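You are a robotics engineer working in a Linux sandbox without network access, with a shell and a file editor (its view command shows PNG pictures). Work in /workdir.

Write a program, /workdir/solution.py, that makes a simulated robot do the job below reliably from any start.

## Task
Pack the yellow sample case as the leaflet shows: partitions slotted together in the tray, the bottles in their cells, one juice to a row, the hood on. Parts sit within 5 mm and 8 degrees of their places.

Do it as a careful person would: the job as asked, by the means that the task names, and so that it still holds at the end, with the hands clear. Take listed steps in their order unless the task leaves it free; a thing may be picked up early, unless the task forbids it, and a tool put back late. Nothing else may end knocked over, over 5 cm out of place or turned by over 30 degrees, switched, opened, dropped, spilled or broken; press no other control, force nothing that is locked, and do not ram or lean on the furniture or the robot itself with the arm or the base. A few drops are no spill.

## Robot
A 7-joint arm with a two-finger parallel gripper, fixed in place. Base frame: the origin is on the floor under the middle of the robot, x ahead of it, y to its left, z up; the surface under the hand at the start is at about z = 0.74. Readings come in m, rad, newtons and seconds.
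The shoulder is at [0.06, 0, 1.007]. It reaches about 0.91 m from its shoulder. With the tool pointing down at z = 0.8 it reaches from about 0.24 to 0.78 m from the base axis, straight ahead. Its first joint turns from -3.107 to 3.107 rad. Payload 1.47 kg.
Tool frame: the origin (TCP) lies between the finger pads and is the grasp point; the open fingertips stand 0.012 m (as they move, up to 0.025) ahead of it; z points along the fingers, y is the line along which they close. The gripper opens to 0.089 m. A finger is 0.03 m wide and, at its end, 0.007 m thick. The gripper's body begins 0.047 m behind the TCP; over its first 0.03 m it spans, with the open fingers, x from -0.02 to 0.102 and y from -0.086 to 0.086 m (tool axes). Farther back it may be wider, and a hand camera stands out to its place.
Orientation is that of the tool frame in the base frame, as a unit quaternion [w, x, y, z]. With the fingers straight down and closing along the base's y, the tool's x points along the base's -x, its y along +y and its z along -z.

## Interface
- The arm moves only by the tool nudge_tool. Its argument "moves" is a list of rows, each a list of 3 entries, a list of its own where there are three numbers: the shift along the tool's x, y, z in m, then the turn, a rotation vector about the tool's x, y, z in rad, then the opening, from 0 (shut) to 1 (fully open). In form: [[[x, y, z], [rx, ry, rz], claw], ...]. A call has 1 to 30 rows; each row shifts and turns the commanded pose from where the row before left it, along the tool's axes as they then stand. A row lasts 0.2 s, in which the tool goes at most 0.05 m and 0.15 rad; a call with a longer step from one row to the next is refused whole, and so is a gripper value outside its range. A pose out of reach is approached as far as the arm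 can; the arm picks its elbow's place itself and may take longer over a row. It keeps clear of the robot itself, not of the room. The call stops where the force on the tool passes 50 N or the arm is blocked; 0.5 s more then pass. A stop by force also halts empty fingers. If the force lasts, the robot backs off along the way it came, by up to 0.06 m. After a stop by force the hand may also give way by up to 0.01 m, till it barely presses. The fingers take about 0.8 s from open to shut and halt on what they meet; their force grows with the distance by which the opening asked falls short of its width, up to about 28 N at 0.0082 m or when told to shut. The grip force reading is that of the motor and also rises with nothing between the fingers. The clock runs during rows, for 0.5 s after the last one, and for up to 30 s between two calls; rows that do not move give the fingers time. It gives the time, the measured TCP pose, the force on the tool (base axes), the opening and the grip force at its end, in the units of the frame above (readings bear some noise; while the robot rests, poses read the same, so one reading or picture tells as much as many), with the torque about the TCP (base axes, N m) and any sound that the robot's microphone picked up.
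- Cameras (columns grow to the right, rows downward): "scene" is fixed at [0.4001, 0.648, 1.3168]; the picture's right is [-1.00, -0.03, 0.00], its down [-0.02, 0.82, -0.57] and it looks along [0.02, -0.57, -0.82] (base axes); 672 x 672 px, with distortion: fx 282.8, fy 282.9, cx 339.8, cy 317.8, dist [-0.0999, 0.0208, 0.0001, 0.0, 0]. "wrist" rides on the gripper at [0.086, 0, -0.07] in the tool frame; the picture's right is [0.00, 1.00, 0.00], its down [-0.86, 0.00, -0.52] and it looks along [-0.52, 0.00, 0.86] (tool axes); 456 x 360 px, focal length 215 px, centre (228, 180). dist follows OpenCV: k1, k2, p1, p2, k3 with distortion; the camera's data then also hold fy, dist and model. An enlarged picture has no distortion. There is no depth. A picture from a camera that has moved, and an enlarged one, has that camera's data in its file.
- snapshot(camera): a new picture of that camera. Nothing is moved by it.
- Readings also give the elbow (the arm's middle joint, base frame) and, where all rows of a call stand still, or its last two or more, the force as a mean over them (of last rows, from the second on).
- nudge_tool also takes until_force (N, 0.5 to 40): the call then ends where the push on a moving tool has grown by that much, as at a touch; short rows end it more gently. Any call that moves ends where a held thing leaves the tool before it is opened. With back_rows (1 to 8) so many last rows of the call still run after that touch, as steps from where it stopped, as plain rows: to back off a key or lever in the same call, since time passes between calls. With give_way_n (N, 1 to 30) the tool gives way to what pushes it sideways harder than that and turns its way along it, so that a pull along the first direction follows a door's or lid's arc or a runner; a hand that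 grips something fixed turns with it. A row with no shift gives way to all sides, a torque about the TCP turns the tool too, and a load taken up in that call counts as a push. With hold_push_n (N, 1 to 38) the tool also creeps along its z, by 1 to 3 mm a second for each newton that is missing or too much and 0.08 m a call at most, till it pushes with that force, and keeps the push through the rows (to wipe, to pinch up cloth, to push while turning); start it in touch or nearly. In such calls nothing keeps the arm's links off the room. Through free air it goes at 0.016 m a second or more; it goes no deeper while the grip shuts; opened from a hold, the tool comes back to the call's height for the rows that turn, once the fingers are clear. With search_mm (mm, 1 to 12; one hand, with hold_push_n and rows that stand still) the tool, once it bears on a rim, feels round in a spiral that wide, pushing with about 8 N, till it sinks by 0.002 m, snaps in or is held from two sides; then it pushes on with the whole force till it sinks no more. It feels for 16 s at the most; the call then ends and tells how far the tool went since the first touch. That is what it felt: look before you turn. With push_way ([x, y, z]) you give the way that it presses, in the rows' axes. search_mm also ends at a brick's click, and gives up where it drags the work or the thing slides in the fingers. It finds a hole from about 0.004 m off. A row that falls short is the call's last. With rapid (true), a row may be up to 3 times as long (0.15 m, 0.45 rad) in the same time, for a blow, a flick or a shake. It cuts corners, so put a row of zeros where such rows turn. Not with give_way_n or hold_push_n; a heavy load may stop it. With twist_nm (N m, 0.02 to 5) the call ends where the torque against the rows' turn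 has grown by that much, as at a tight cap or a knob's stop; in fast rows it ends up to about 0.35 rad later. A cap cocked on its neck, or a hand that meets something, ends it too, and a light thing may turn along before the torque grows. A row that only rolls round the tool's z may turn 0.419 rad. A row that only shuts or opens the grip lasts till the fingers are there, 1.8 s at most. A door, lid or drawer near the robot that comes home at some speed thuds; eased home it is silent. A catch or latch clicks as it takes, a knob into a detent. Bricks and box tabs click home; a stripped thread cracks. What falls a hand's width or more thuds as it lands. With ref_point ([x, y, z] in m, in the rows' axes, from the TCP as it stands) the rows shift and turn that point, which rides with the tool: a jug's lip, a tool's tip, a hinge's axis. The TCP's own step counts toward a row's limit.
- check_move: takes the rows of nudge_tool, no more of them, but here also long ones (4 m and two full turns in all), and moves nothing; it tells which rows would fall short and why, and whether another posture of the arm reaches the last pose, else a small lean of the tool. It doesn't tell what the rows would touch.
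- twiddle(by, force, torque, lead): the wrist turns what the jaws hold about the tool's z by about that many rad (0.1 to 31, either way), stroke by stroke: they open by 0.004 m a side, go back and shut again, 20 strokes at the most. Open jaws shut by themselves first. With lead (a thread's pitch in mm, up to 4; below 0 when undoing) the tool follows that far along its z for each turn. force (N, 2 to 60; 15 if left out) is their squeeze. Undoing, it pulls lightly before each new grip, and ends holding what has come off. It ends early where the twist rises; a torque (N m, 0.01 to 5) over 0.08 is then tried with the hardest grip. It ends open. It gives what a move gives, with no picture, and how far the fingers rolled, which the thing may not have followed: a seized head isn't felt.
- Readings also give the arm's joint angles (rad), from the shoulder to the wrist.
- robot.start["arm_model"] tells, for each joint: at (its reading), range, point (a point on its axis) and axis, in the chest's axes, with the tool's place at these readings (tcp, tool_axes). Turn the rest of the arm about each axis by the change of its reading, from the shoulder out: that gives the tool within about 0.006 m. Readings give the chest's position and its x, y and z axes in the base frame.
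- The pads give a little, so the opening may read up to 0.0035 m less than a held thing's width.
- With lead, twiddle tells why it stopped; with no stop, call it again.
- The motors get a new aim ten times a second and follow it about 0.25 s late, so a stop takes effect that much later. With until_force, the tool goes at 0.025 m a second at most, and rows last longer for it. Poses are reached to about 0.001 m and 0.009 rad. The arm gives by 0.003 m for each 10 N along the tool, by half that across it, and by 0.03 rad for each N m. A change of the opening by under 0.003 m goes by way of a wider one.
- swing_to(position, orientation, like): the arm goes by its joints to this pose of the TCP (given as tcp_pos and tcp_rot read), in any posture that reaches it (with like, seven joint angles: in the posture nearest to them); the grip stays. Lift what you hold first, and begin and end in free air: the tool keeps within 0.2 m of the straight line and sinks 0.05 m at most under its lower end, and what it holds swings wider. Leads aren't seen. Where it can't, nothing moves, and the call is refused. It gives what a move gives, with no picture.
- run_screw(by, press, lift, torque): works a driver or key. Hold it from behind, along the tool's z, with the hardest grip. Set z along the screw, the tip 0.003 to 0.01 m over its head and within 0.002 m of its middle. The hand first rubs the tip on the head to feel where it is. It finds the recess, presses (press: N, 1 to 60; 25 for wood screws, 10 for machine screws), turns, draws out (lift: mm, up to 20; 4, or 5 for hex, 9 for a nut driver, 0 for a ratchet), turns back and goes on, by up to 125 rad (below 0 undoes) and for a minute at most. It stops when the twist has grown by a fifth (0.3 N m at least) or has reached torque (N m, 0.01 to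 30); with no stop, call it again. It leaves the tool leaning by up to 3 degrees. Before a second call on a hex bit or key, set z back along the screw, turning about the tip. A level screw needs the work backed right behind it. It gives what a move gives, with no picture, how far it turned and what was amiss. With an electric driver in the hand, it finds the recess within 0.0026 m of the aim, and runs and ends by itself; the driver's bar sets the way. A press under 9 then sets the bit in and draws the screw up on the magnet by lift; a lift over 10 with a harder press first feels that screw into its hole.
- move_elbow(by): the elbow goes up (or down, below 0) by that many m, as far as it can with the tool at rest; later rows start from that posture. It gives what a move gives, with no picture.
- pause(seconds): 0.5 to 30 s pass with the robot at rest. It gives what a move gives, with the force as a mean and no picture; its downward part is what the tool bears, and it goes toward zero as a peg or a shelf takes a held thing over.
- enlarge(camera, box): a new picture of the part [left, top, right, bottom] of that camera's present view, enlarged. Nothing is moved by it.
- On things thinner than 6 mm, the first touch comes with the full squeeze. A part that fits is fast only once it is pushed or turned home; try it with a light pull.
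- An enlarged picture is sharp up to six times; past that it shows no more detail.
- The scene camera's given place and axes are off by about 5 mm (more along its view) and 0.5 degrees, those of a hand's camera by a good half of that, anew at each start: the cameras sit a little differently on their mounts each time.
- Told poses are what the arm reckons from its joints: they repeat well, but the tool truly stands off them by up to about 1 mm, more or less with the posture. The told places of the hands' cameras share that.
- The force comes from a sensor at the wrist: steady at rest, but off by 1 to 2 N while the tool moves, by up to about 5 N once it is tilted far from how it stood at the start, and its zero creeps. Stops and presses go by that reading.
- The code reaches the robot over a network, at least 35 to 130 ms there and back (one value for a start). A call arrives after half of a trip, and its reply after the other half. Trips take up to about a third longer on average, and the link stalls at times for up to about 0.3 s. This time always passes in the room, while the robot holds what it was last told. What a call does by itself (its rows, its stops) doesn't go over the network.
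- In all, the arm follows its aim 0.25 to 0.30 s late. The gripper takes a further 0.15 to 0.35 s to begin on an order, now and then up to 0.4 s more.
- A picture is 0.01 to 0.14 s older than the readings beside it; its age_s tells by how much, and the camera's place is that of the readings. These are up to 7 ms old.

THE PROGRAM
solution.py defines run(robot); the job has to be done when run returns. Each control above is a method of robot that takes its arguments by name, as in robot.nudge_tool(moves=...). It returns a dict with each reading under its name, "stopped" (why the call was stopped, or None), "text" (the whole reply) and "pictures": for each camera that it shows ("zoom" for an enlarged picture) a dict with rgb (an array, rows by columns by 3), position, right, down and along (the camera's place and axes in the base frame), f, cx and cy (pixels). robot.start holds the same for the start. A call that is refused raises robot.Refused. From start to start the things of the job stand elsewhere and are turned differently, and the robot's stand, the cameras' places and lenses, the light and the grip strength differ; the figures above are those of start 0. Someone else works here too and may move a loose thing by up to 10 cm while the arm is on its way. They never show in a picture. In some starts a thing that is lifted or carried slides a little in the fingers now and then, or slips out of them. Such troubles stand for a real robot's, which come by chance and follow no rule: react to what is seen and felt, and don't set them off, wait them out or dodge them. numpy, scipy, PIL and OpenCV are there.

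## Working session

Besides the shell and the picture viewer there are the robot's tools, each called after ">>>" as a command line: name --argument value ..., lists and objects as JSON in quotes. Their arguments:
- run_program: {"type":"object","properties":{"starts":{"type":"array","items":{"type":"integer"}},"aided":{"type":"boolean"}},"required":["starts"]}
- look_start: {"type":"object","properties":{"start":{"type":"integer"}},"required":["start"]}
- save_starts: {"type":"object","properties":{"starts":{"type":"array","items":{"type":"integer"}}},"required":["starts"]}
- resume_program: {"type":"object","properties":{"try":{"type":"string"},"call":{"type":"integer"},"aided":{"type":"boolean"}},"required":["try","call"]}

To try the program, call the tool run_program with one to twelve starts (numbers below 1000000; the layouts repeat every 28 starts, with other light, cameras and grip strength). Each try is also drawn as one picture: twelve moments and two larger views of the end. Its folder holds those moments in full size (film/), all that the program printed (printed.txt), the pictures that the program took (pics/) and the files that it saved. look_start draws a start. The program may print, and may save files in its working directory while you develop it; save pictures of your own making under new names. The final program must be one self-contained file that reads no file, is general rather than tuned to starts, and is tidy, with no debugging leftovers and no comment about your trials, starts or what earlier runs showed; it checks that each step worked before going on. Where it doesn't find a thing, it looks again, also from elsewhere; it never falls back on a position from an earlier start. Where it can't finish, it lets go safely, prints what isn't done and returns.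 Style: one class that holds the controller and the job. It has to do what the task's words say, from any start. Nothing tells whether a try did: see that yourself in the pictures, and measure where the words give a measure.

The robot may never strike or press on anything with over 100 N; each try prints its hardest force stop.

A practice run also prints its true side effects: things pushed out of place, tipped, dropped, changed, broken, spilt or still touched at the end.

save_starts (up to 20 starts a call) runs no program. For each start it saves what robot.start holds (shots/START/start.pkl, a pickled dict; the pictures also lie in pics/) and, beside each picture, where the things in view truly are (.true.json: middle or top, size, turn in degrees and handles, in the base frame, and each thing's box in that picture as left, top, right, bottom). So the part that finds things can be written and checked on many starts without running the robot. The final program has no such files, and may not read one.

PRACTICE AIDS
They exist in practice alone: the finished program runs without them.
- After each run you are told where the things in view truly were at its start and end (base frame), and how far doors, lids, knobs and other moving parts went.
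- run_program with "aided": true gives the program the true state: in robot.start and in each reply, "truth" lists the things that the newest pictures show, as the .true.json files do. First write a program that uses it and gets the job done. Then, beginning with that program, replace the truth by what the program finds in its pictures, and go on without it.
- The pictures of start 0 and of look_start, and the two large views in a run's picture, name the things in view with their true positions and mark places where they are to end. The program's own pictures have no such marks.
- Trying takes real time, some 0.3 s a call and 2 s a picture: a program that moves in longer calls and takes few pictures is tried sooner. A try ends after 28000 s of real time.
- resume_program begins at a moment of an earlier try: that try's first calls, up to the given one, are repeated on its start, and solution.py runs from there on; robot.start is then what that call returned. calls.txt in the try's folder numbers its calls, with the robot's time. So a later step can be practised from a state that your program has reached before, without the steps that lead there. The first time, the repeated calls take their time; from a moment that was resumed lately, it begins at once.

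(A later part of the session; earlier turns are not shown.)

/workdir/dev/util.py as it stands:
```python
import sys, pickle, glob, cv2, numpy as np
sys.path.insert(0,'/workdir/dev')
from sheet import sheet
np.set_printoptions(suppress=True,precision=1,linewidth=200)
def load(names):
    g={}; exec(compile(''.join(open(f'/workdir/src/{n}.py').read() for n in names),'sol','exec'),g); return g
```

View /tmp/s.png

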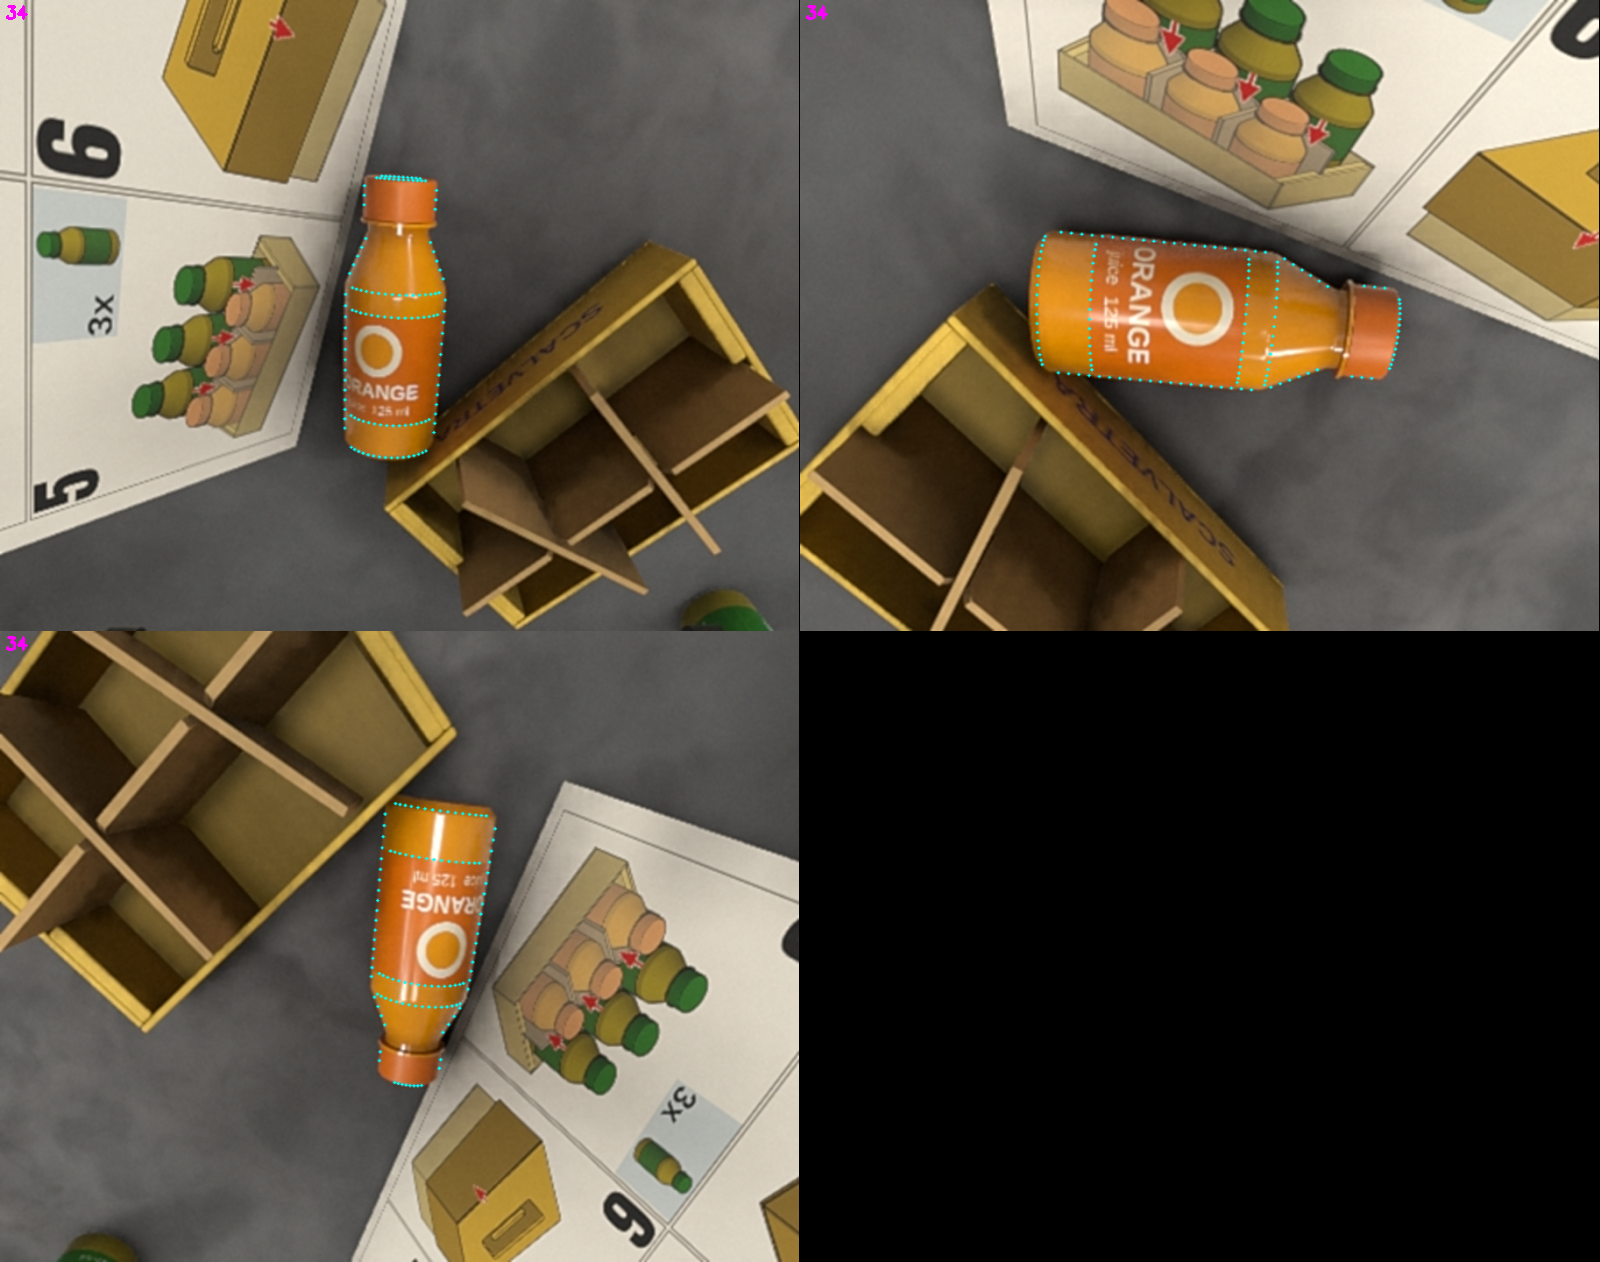

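View /workdir/runs/023_start118/film.png

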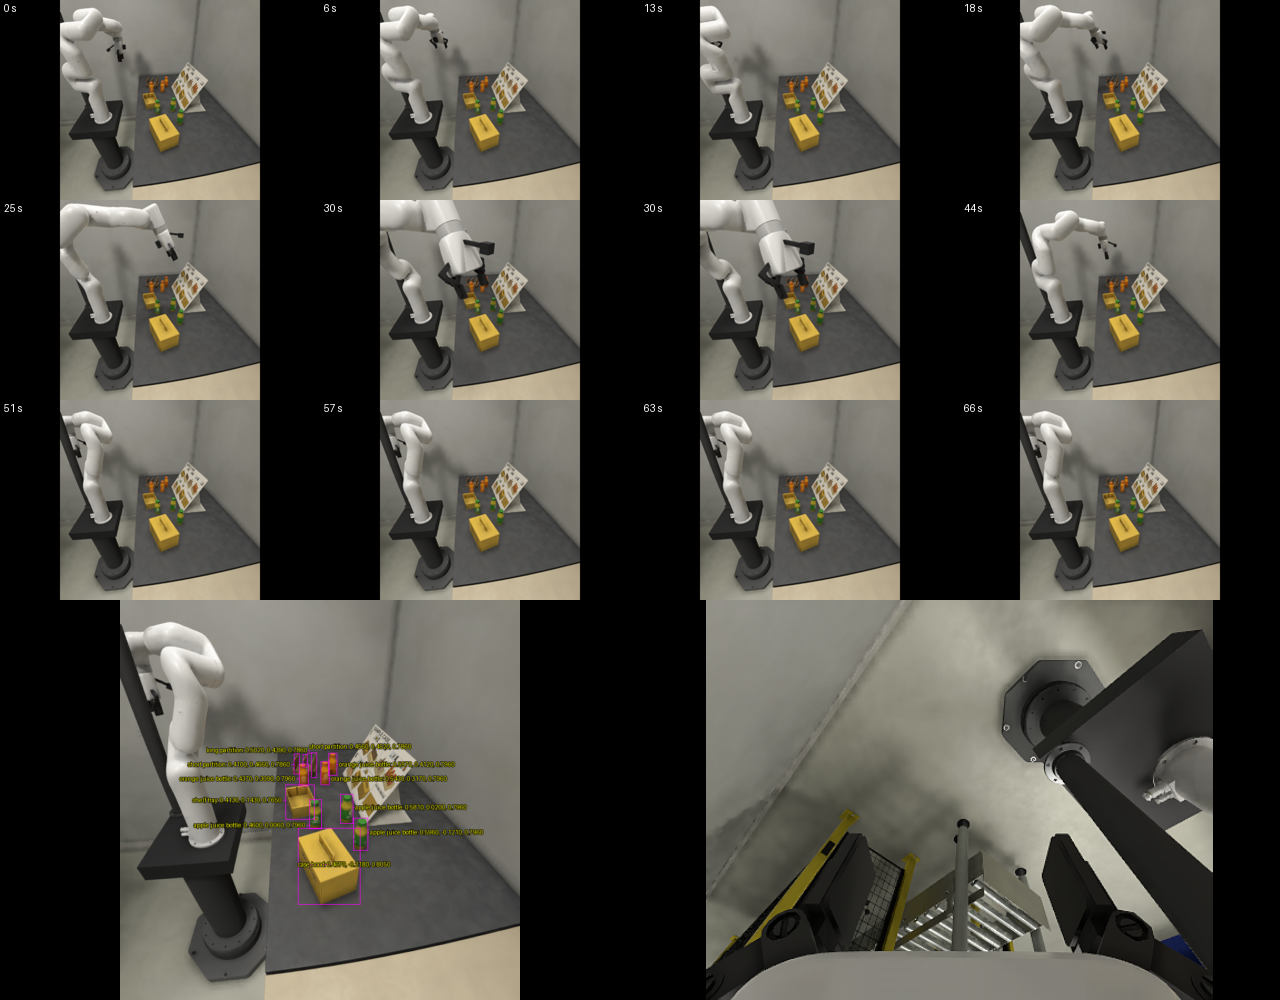

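```bash
cd /workdir/dev; python rp.py 023_start118 p0 p1 p2 p3 p4 p5 p6 p7 p8; python - <<'E'
import json,glob,numpy as np
B=[]
for f in glob.glob('/workdir/shots/*/pics/000_scene.true.json'):
    for t in json.load(open(f))['things']:
        c=np.array(t['centre']); B.append((t['name'],np.hypot(c[0]-.06,c[1]),np.arctan2(c[1],c[0]-.06)))
for n in sorted({b[0] for b in B}):
    a=np.array([b[1:] for b in B if b[0]==n]); 
    if len(a)>8: print(n,len(a),a.min(0).round(2),a.max(0).round(2))
print([ (t['size'],t['tilt'],t.get('foot_top_z')) for t in json.load(open('/workdir/shots/0/pics/000_scene.true.json'))['things'] if t['name']=='leaflet'])
E
```

```text
apple juice bottle 102 [ 0.29 -0.44] [0.73 1.53]
case hood 34 [ 0.39 -0.49] [0.67 0.72]
leaflet 10 [0.7  0.17] [0.83 0.82]
long partition 34 [0.49 0.66] [0.79 1.6 ]
orange juice bottle 102 [0.32 0.03] [0.82 1.76]
partition holder 9 [0.6  0.73] [0.74 1.65]
shelf tray 34 [0.38 0.29] [0.68 1.33]
short partition 68 [0.41 0.73] [0.75 1.7 ]
[([0.42, 0.193, 0.265], 0, [0.74, 1.005])]
```

View /tmp/s.png

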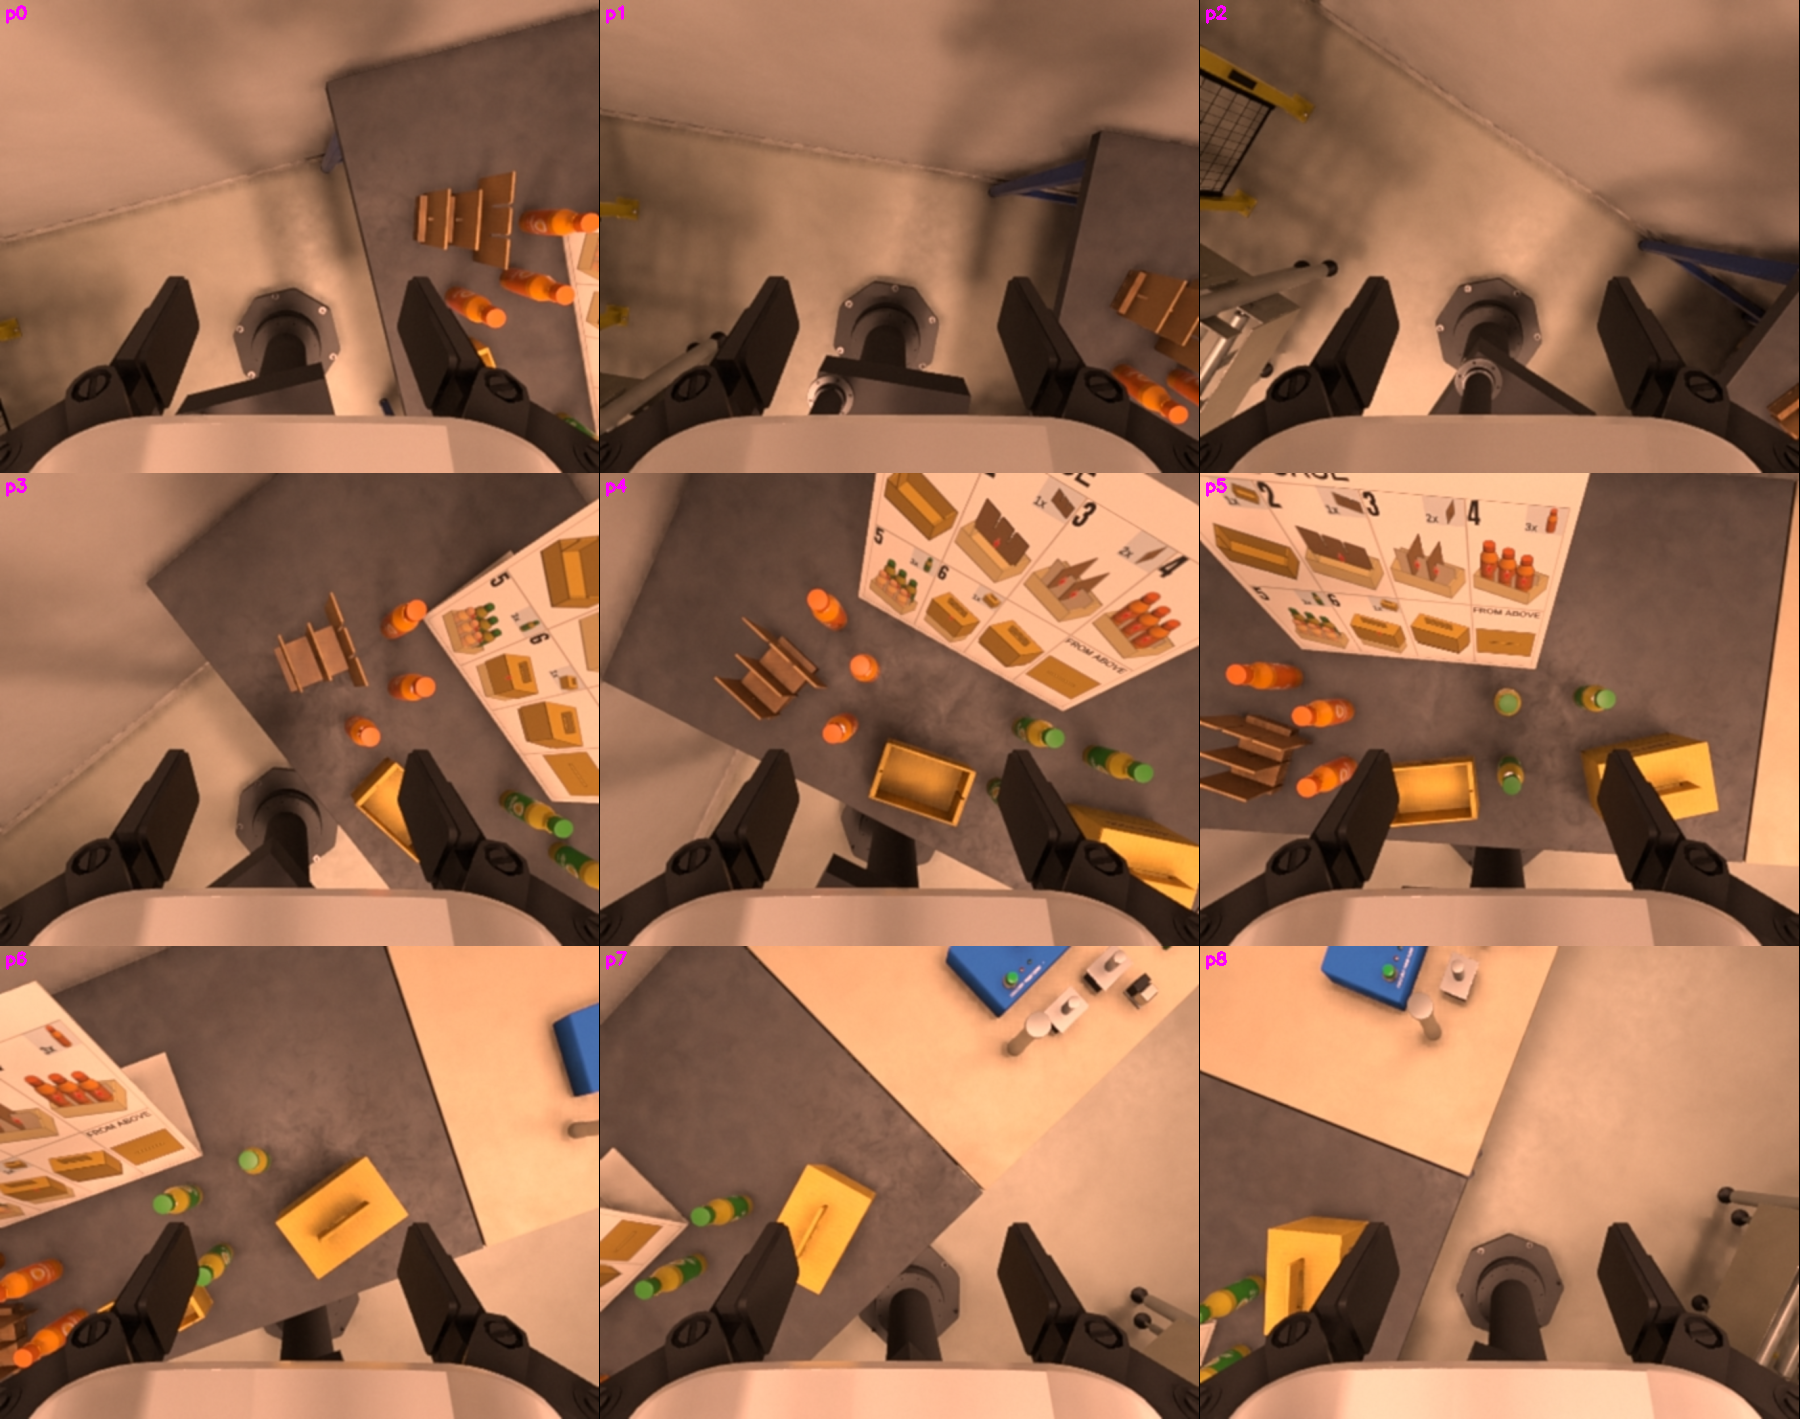

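>>> resume_program --try "023_start118" --call 32

```text
start 118: the program ran to its end; ended at 49 s after 0 calls; force stops 0; side effects: none; picture: runs/024_start118/film.png
truly, at the start (base frame, m): shelf tray middle [0.413, 0.143, 0.765], turned -81.0 degrees; long partition middle [0.502, 0.439, 0.786], turned -106.0 degrees; short partition middle [0.41, 0.466, 0.786], turned -106.0 degrees; short partition middle [0.456, 0.452, 0.786], turned -106.0 degrees; orange juice bottle middle [0.543, 0.317, 0.796], turned -79.0 degrees; orange juice bottle middle [0.437, 0.309, 0.796], turned 93.0 degrees; orange juice bottle middle [0.597, 0.412, 0.796], turned -174.0 degrees; apple juice bottle middle [0.46, 0.006, 0.796], turned -89.0 degrees; apple juice bottle middle [0.581, 0.02, 0.796], turned 132.0 degrees; apple juice bottle middle [0.596, -0.121, 0.796], turned 163.0 degrees; case hood middle [0.467, -0.218, 0.805], turned -74.0 degrees; partition holder middle [0.454, 0.453, 0.752], turned -106.0 degrees
truly, at the end (base frame, m): shelf tray middle [0.413, 0.143, 0.765], turned -81.0 degrees; long partition middle [0.502, 0.439, 0.786], turned -106.0 degrees; short partition middle [0.41, 0.466, 0.786], turned -106.0 degrees; short partition middle [0.456, 0.452, 0.786], turned -106.0 degrees; orange juice bottle middle [0.543, 0.317, 0.796], turned -79.0 degrees; orange juice bottle middle [0.437, 0.309, 0.796], turned 93.0 degrees; orange juice bottle middle [0.597, 0.412, 0.796], turned -174.0 degrees; apple juice bottle middle [0.46, 0.006, 0.796], turned -89.0 degrees; apple juice bottle middle [0.581, 0.02, 0.796], turned 132.0 degrees; apple juice bottle middle [0.596, -0.121, 0.796], turned 163.0 degrees; case hood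 middle [0.467, -0.218, 0.805], turned -74.0 degrees
time: 49.1
tcp_pos: [-0.2474, 0.4847, 1.0187]
tcp_rot: [-0.015, 0.923, 0.384, -0.002]
ft_force: [-1.0, -0.7, 0.2]
ft_torque: [0.07, -0.09, 0.0]
grip_width: 0.0887
grip_force: 0.0
joint angles: [1.667, 0.358, 0.581, 1.499, -0.202, 1.314, 1.477]
elbow: [0.0181, 0.14, 1.2662]
joints allow a turn about the tool's z of: [0.349, -4.887]
chest position: [-0.0002, -0.0001, 1.0071]
chest axes: [[1.0, 0.0001, 0.0002], [-0.0001, 1.0, 0.0001], [-0.0002, -0.0001, 1.0]]
stops so far: 1
stopped in row 20: the arm was blocked (arm near the robot's body); the commanded pose is now the measured one
```

>>> save_starts --starts '[200,201,202,203,204,205,206,207,208,209,210,211,212,213,214,215,216,217,218,219]'

```text
shots/200: start.pkl, pics/000_scene.true.json, pics/000_wrist.true.json
shots/201: start.pkl, pics/000_scene.true.json, pics/000_wrist.true.json
shots/202: start.pkl, pics/000_scene.true.json, pics/000_wrist.true.json
shots/203: start.pkl, pics/000_scene.true.json, pics/000_wrist.true.json
shots/204: start.pkl, pics/000_scene.true.json, pics/000_wrist.true.json
shots/205: start.pkl, pics/000_scene.true.json, pics/000_wrist.true.json
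shots/206: start.pkl, pics/000_scene.true.json, pics/000_wrist.true.json
shots/207: start.pkl, pics/000_scene.true.json, pics/000_wrist.true.json
shots/208: start.pkl, pics/000_scene.true.json, pics/000_wrist.true.json
shots/209: start.pkl, pics/000_scene.true.json, pics/000_wrist.true.json
shots/210: start.pkl, pics/000_scene.true.json, pics/000_wrist.true.json
shots/211: start.pkl, pics/000_scene.true.json, pics/000_wrist.true.json
shots/212: start.pkl, pics/000_scene.true.json, pics/000_wrist.true.json
shots/213: start.pkl, pics/000_scene.true.json, pics/000_wrist.true.json
shots/214: start.pkl, pics/000_scene.true.json, pics/000_wrist.true.json
shots/215: start.pkl, pics/000_scene.true.json, pics/000_wrist.true.json
shots/216: start.pkl, pics/000_scene.true.json, pics/000_wrist.true.json
shots/217: start.pkl, pics/000_scene.true.json, pics/000_wrist.true.json
shots/218: start.pkl, pics/000_scene.true.json, pics/000_wrist.true.json
shots/219: start.pkl, pics/000_scene.true.json, pics/000_wrist.true.json
```

>>> save_starts --starts '[220,221,222,223,224,225,226,227,228,229,230,231,232,233,234,235,236,237,238,239]'

```text
shots/220: start.pkl, pics/000_scene.true.json, pics/000_wrist.true.json
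shots/221: start.pkl, pics/000_scene.true.json, pics/000_wrist.true.json
shots/222: start.pkl, pics/000_scene.true.json, pics/000_wrist.true.json
shots/223: start.pkl, pics/000_scene.true.json, pics/000_wrist.true.json
shots/224: start.pkl, pics/000_scene.true.json, pics/000_wrist.true.json
shots/225: start.pkl, pics/000_scene.true.json, pics/000_wrist.true.json
shots/226: start.pkl, pics/000_scene.true.json, pics/000_wrist.true.json
shots/227: start.pkl, pics/000_scene.true.json, pics/000_wrist.true.json
shots/228: start.pkl, pics/000_scene.true.json, pics/000_wrist.true.json
shots/229: start.pkl, pics/000_scene.true.json, pics/000_wrist.true.json
shots/230: start.pkl, pics/000_scene.true.json, pics/000_wrist.true.json
shots/231: start.pkl, pics/000_scene.true.json, pics/000_wrist.true.json
shots/232: start.pkl, pics/000_scene.true.json, pics/000_wrist.true.json
shots/233: start.pkl, pics/000_scene.true.json, pics/000_wrist.true.json
shots/234: start.pkl, pics/000_scene.true.json, pics/000_wrist.true.json
shots/235: start.pkl, pics/000_scene.true.json, pics/000_wrist.true.json
shots/236: start.pkl, pics/000_scene.true.json, pics/000_wrist.true.json
shots/237: start.pkl, pics/000_scene.true.json, pics/000_wrist.true.json
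shots/238: start.pkl, pics/000_scene.true.json, pics/000_wrist.true.json
shots/239: start.pkl, pics/000_scene.true.json, pics/000_wrist.true.json
```

>>> save_starts --starts '[240,241,242,243,244,245,246,247,248,249,250,251,252,253,254,255,256,257,258,118]'

```text
shots/240: start.pkl, pics/000_scene.true.json, pics/000_wrist.true.json
shots/241: start.pkl, pics/000_scene.true.json, pics/000_wrist.true.json
shots/242: start.pkl, pics/000_scene.true.json, pics/000_wrist.true.json
shots/243: start.pkl, pics/000_scene.true.json, pics/000_wrist.true.json
shots/244: start.pkl, pics/000_scene.true.json, pics/000_wrist.true.json
shots/245: start.pkl, pics/000_scene.true.json, pics/000_wrist.true.json
shots/246: start.pkl, pics/000_scene.true.json, pics/000_wrist.true.json
shots/247: start.pkl, pics/000_scene.true.json, pics/000_wrist.true.json
shots/248: start.pkl, pics/000_scene.true.json, pics/000_wrist.true.json
shots/249: start.pkl, pics/000_scene.true.json, pics/000_wrist.true.json
shots/250: start.pkl, pics/000_scene.true.json, pics/000_wrist.true.json
shots/251: start.pkl, pics/000_scene.true.json, pics/000_wrist.true.json
shots/252: start.pkl, pics/000_scene.true.json, pics/000_wrist.true.json
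shots/253: start.pkl, pics/000_scene.true.json, pics/000_wrist.true.json
shots/254: start.pkl, pics/000_scene.true.json, pics/000_wrist.true.json
shots/255: start.pkl, pics/000_scene.true.json, pics/000_wrist.true.json
shots/256: start.pkl, pics/000_scene.true.json, pics/000_wrist.true.json
shots/257: start.pkl, pics/000_scene.true.json, pics/000_wrist.true.json
shots/258: start.pkl, pics/000_scene.true.json, pics/000_wrist.true.json
shots/118: start.pkl, pics/000_scene.true.json, pics/000_wrist.true.json
```

```bash
cd /workdir && ls && cat mk.sh && wc -l src/* && cat src/a_geometry.py src/b_helpers.py
```

```text
dev
final.py
log.txt
mk.sh
old
ov.py
pics
runs
shots
solution.py
src
start0
tab.py
#!/bin/sh
# usage: mk.sh [final | "python list of parts to drop on purpose"]
cd /workdir; cat src/a_*.py src/b_*.py src/c_*.py src/d_*.py src/e_*.py > final.py
if [ "$1" = final ]; then cp final.py solution.py; else cat final.py src/z_debug.py > solution.py; echo "SCENARIO = ${1:-[]}" >> solution.py; fi
python -c "import solution"
  165 src/a_geometry.py
  132 src/b_helpers.py
  194 src/c_arm.py
  410 src/d_eyes.py
  387 src/e_job.py
   81 src/z_debug.py
 1369 total
"""Pack the sample case: partitions, two rows of bottles, hood.

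The parts are found in pictures of the hand camera by fitting models of their shapes. Right before a part
goes in, it is measured in the fingers, in the same picture as the tray. Lengths are in metres unless a
name or a remark says mm; poses are 4 x 4 matrices in the base frame.
"""
from contextlib import suppress
from functools import lru_cache
from itertools import product
from types import SimpleNamespace as Rec

import cv2
import numpy as np
from scipy.ndimage import gaussian_filter1d
from scipy.spatial import ConvexHull, cKDTree
from scipy.spatial.transform import Rotation

MM = 0.001
DEG = np.pi / 180
UP = np.array([0.0, 0.0, 1.0])
SHOULDER = np.array([0.06, 0.0, 1.007])
TABLE = 0.74
inv = np.linalg.inv
norm = np.linalg.norm


def unit(v):
    return v / norm(v, axis=-1, keepdims=True)


def pose(place=(0, 0, 0), turn=(0, 0, 0)):
    T = np.eye(4)
    T[:3, :3] = Rotation.from_rotvec(turn).as_matrix()
    T[:3, 3] = place
    return T


def turn_of(T):
    return Rotation.from_matrix(T[:3, :3]).as_rotvec()


def apply(T, points):
    return points @ T[:3, :3].T + T[:3, 3]


def heading(T):
    return np.arctan2(T[1, 0], T[0, 0])


def tilt(T):
    return np.arccos(np.clip(T[2, 2], -1, 1))


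def slant(tool):
    return np.pi - tilt(tool)


def raised(T, by):
    return pose(by * UP) @ T


def solid(corners, skin):
    """A convex body: its corners, the planes that bound it and points spread over its surface."""
    corners = np.array(corners, float) * MM
    planes = np.unique(ConvexHull(corners).equations.round(7), axis=0)
    return Rec(corners=corners, planes=planes, skin=np.array(skin, float) * MM)


def box(xs, ys, zs):
    grid = product(*(np.linspace(a, b, int(abs(b - a) / 8) + 2) for a, b in (xs, ys, zs)))
    skin = [p for p in grid if p[0] in xs or p[1] in ys or p[2] in zs]
    return solid(list(product(xs, ys, zs)), skin)


def circle(z, radius, count):
    return [(radius * np.cos(a), radius * np.sin(a), z) for a in np.arange(count) * 2 * np.pi / count]


def cone(z0, r0, z1, r1):
    levels = np.linspace((z0, r0), (z1, r1), int((z1 - z0) / 8) + 2)
    return solid(circle(z0, r0, 24) + circle(z1, r1, 24), [p for z, r in levels for p in circle(z, r, 14)])


def loop(points):
    return list(zip(points, points[1:] + points[:1]))


def rectangle(xs, ys, z):
    return loop([(xs[0], ys[0], z), (xs[1], ys[0], z), (xs[1], ys[1], z), (xs[0], ys[1], z)])


def box_edges(xs, ys, zs):
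    posts = [((x, y, zs[0]), (x, y, zs[1])) for x in xs for y in ys]
    return rectangle(xs, ys, zs[0]) + rectangle(xs, ys, zs[1]) + posts


def shape(solids, edges=(), flanks=()):
    """A model: solids, edges that show in a picture, and round flanks (z0, r0, z1, r1); given in mm."""
    skin = np.vstack([s.skin for s in solids])
    return Rec(solids=solids, skin=skin, middle=(skin.min(0) + skin.max(0)) / 2,
               edges=np.array(edges, float).reshape(-1, 2, 3) * MM, flanks=np.array(flanks, float) * MM)


def card_shape(profile, spans):
    """A partition, 3 mm thick, from its outline (x, z) and the boxes (xs, zs) that fill it."""
    edges = [e for y in (-1.5, 1.5) for e in loop([(x, y, z) for x, z in profile])]
    edges += [((x, -1.5, z), (x, 1.5, z)) for x, z in profile]
    return shape([box(xs, (-1.5, 1.5), zs) for xs, zs in spans], edges)


def mirrored(half):
    return half + [(-x, z) for x, z in reversed(half)]


def tray_shape():
    solids = [box((-79, 79), (-50, 50), (0, 3))]
    edges = box_edges((-78.9, 78.9), (-49.9, 49.9), (0.5, 49.9))
    rim = []
    for s in (1, -1):
        solids += [box((-79, 79), (47 * s, 50 * s), (0, 50)), box((76 * s, 79 * s), (-47, 47), (0, 50))]
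        solids += [box((70.5 * s, 76 * s), ys, (0, 50)) for ys in ((-47, -2.2), (2.2, 47))]
        half = [(70.3, -46.6), (70.3, -2.2), (75.8, -2.2), (75.8, 2.2), (70.3, 2.2), (70.3, 46.6)]
        rim += [(x * s, y * s, 49.9) for x, y in half]
    return shape(solids, edges + loop(rim))


def bottle_shape():
    flanks = [(3, 21, 72.5, 21), (72.5, 21, 93, 11.5), (98.5, 14, 111.7, 14)]
    rings = [(2.5, 20.7), (18, 21), (63.8, 21), (72.5, 21), (111.7, 13.8)]
    return shape([cone(0, 21, 72.5, 21), cone(72.5, 21, 95, 11), cone(95, 14, 112, 14)],
                 [e for z, r in rings for e in loop(circle(z, r, 48))], flanks)


def fingertips(opening):
    """How far the fingertips stand ahead of the tool's origin."""
    return 0.0255 - 0.013 * (opening / 0.089) ** 2


@lru_cache
def hand_shape(opening):
    """Palm, knuckles and fingers in the tool frame, a little larger than they are."""
    gap, tip = opening / MM / 2, fingertips(opening) / MM
    solids = [box((-22, 30), (-60, 60), (-110, -47))]
    for s in (1, -1):
        solids += [box((-16, 16), (gap * s, (gap + 8) * s), (0, tip)),
                   box((-17, 17), (gap * s, (gap + 16) * s), (-30, 0)),
                   box((-20, 20), (gap * s, (gap + 44) * s), (-80, -30))]
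    return shape(solids)


# Each model stands on its origin, with x along its length.
TRAY = tray_shape()
BOTTLE = bottle_shape()
LABEL_AND_CAP = np.array([p for z in (20, 30, 40, 50, 60, 101, 106, 110) for p in circle(z, 15 - z / 20, 9)]) * MM
LYING = pose((-56 * MM, 0, 21 * MM), (0, np.pi / 2, 0))  # a bottle on its side, cap along x
LONG = card_shape(
    mirrored([(72, 0), (75, 3), (75, 80), (29, 80), (25.7, 76.5), (25.7, 40), (21.3, 40), (21.3, 76.5), (18, 80)]),
    [((-75, 75), (0, 40)), ((-75, -25.7), (40, 80)), ((-21.3, 21.3), (40, 80)), ((25.7, 75), (40, 80))])
SHORT = card_shape(mirrored([(2.2, 40), (2.2, 3.5), (5.5, 0), (46, 0), (46, 80)]),
                   [((-46, 46), (40, 80)), ((-46, -2.2), (0, 40)), ((2.2, 46), (0, 40))])
FLAT = pose((-40 * MM, 0, 1.5 * MM), (0, 0, np.pi / 2)) @ pose(turn=(np.pi / 2, 0, 0))  # a partition, top along x
HOOD = shape([box((-83.5, 83.5), (-54, 54), (0, 101.5)), box((-44, 44), (-3, 3), (101.5, 131))],
             box_edges((-83.4, 83.4), (-53.9, 53.9), (0.5, 101.4)) + rectangle((-44, 44), (-3, 3), 131))
HOLDER = shape([box((-40, 40), (-62, 62), (0, 24))], box_edges((-40, 40), (-62, 62), (0.5, 24)))
WRIST = shape([box((20, 104), (-40, 40), (-110, -47)), box((-48, 48), (-55, 55), (-300, -77))])  # with the camera


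def ray_hits(solids, eye, points, shrink=0.0):
    """Whether the stretch from the eye to each point passes through one of the solids."""
    hit = np.zeros(len(points), bool)
    for body in solids:
        outside = body.planes[:, :3] @ eye + body.planes[:, 3] + shrink
        rate = (points - eye) @ body.planes[:, :3].T + 1e-12
        at = -outside / rate
        hit |= np.where(rate < 0, at, 0).max(1, initial=0) < np.where(rate > 0, at, 1).min(1, initial=1)
    return hit


def gap_to(solids, points):
    """How far the nearest of the points is from the solids, at least; below 0 inside."""
    return min((points @ s.planes[:, :3].T + s.planes[:, 3]).max(1).min() for s in solids)


def outline(model, eye):
    """The model's edges, with the lines along which its round flanks turn away from the eye."""
    edges = [model.edges]
    for z0, r0, z1, r1 in model.flanks:
        cosine = (r0 + (r1 - r0) * (eye[2] - z0) / (z1 - z0)) / max(norm(eye[:2]), 1e-6)
        if abs(cosine) < 0.95:
            for a in np.arctan2(eye[1], eye[0]) + np.arccos(cosine) * np.array([1, -1]):
                edges.append([[(r * np.cos(a), r * np.sin(a), z) for z, r in ((z0, r0), (z1, r1))]])
    return np.concatenate(edges)


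def pixels(view, points):
    """Where points in the camera's frame show in the picture."""
    return view.f * points[..., :2] / np.maximum(points[..., 2:], 1e-3) + view.centre


def sample(image, at):
    at = np.ascontiguousarray(at, np.float32)
    return cv2.remap(image, at, None, cv2.INTER_LINEAR, borderMode=cv2.BORDER_CONSTANT)


def shadow(view, model, T, margin=1):
    """The pixels that a model covers at a pose."""
    mask = np.zeros(view.rgb.shape[:2], np.uint8)
    for body in model.solids:
        corners = pixels(view, apply(inv(view.camera) @ T, body.corners))
        cv2.fillConvexPoly(mask, cv2.convexHull(np.clip(corners, -2e4, 2e4).round().astype(np.int32)), 1)
    return cv2.dilate(mask, np.ones((2 * margin + 1,) * 2)) > 0


def colour_classes(rgb):
    """How surely each pixel of a white-balanced picture is of each colour of the job, from 0 to 1."""
    hue, sat, value = cv2.split(cv2.cvtColor(rgb / 255, cv2.COLOR_RGB2HSV))

    def over(x, edge, width):
        return np.clip((x - edge) / width + 0.5, 0, 1)

    lit = over(value, 0.09, 0.06)
    warm = over(hue, 8, 6) * over(-hue, -37, 3)
    return {'yellow': lit * over(hue, 36.5, 3) * over(-hue, -62, 6) * over(sat, 0.42, 0.1),
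            'green': lit * over(hue, 68, 10) * over(-hue, -150, 10) * over(sat, 0.28, 0.1),
            'orange': lit * warm * np.maximum(over(-hue, -26.5, 3) * over(sat, 0.45, 0.1), over(sat, 0.76, 0.1)),
            'brown': lit * warm * over(hue, 25.5, 3) * over(sat, 0.31, 0.08) * over(-sat, -0.82, 0.1)}


def climb(score, guesses, spread, random, brood, rounds=4):
    """Random search: keep the best guesses and try ever closer round them. Gives the best and its score."""
    for _ in range(rounds):
        best = guesses[np.argsort(-score(guesses))[:30]]
        spread = spread * 0.45
        guesses = np.vstack([best, best[random.integers(len(best), size=brood)]
                             + spread * random.normal(size=(brood, len(spread)))])
    scores = score(guesses)
    return guesses[scores.argmax()], scores.max()


def freedom(x=0.0, y=0.0, z=0.0, rx=0.0, ry=0.0, rz=0.0):
    """How uncertain a pose is along and about its axes; given in mm and degrees."""
    return np.r_[np.array([x, y, z]) * MM, np.array([rx, ry, rz]) * DEG]


def hand(place, yaw, lean=0.0):
    """A downward tool pose with the camera on the side `yaw`; the fingers point out that way by `lean`."""
    return pose(place, (0, 0, yaw)) @ pose(turn=(np.pi, 0, 0)) @ pose(turn=(0, lean, 0))


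def hold(pad, lean, width, depth=12, cost=0.0):
    """A way to grip: the tool's pose in the part's frame, with the pads bearing at `pad`; given in mm and degrees."""
    return Rec(T=hand(np.array(pad) * MM, 0, lean * DEG) @ pose((0, 0, -depth * MM)), width=width * MM, cost=cost)


def edge_hold(x, side):
    """A lying partition between the very fingertips, by its top and bottom edge."""
    T = pose((x * MM, 0, 40 * MM), (side * np.pi / 2, 0, 0)) @ pose((0, 0, -fingertips(0.088)))
    return Rec(T=T, width=80 * MM, cost=abs(x) / 200)


def upright(T):
    return pose(T[:3, 3], (0, 0, heading(T)))


def bearing(place):
    return np.arctan2(place[1] - SHOULDER[1], place[0] - SHOULDER[0])


def stretch(T):
    """How far upper arm and forearm have to span for a tool pose; they can span 0.649."""
    wrist = T[:3, 3] - 0.247 * T[:3, 2] - SHOULDER
    along = wrist @ T[:3, 2]
    return np.hypot(norm(wrist - along * T[:3, 2]) - 0.076, along)


def polar(T):
    """A tool pose as radius, bearing, height, slant to the left and inward, and roll: 0 with the camera outside."""
    turn = bearing(T[:3, 3])
    R = pose(turn=(0, 0, -turn)) @ T @ pose(turn=(np.pi, 0, 0))
    slant = np.cross(UP, R[:3, 2]) / np.sinc(tilt(R) / np.pi)
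    return np.r_[norm(T[:2, 3] - SHOULDER[:2]), turn, T[2, 3], slant[:2], heading(pose(turn=-slant) @ R)]


def from_polar(radius, turn, height, left=0.0, inward=0.0, rolled=0.0):
    return (pose(SHOULDER * [1, 1, 0], (0, 0, turn)) @ pose((radius, 0, height), (left, inward, 0))
            @ hand((0, 0, 0), rolled))


def roll(T):
    return polar(T)[5]


def between(A, B, step):
    """Poses on the straight way from A to B, close enough to each other for one row."""
    shift, turn = B[:3, 3] - A[:3, 3], turn_of(B @ inv(A))
    count = int(max(norm(shift) / step, norm(turn) / min(0.12, 6 * step + 0.03)) + 0.999) or 1
    return [pose(A[:3, 3] + t * shift, t * turn) @ pose(-A[:3, 3]) @ A for t in np.arange(1, count + 1) / count]
```

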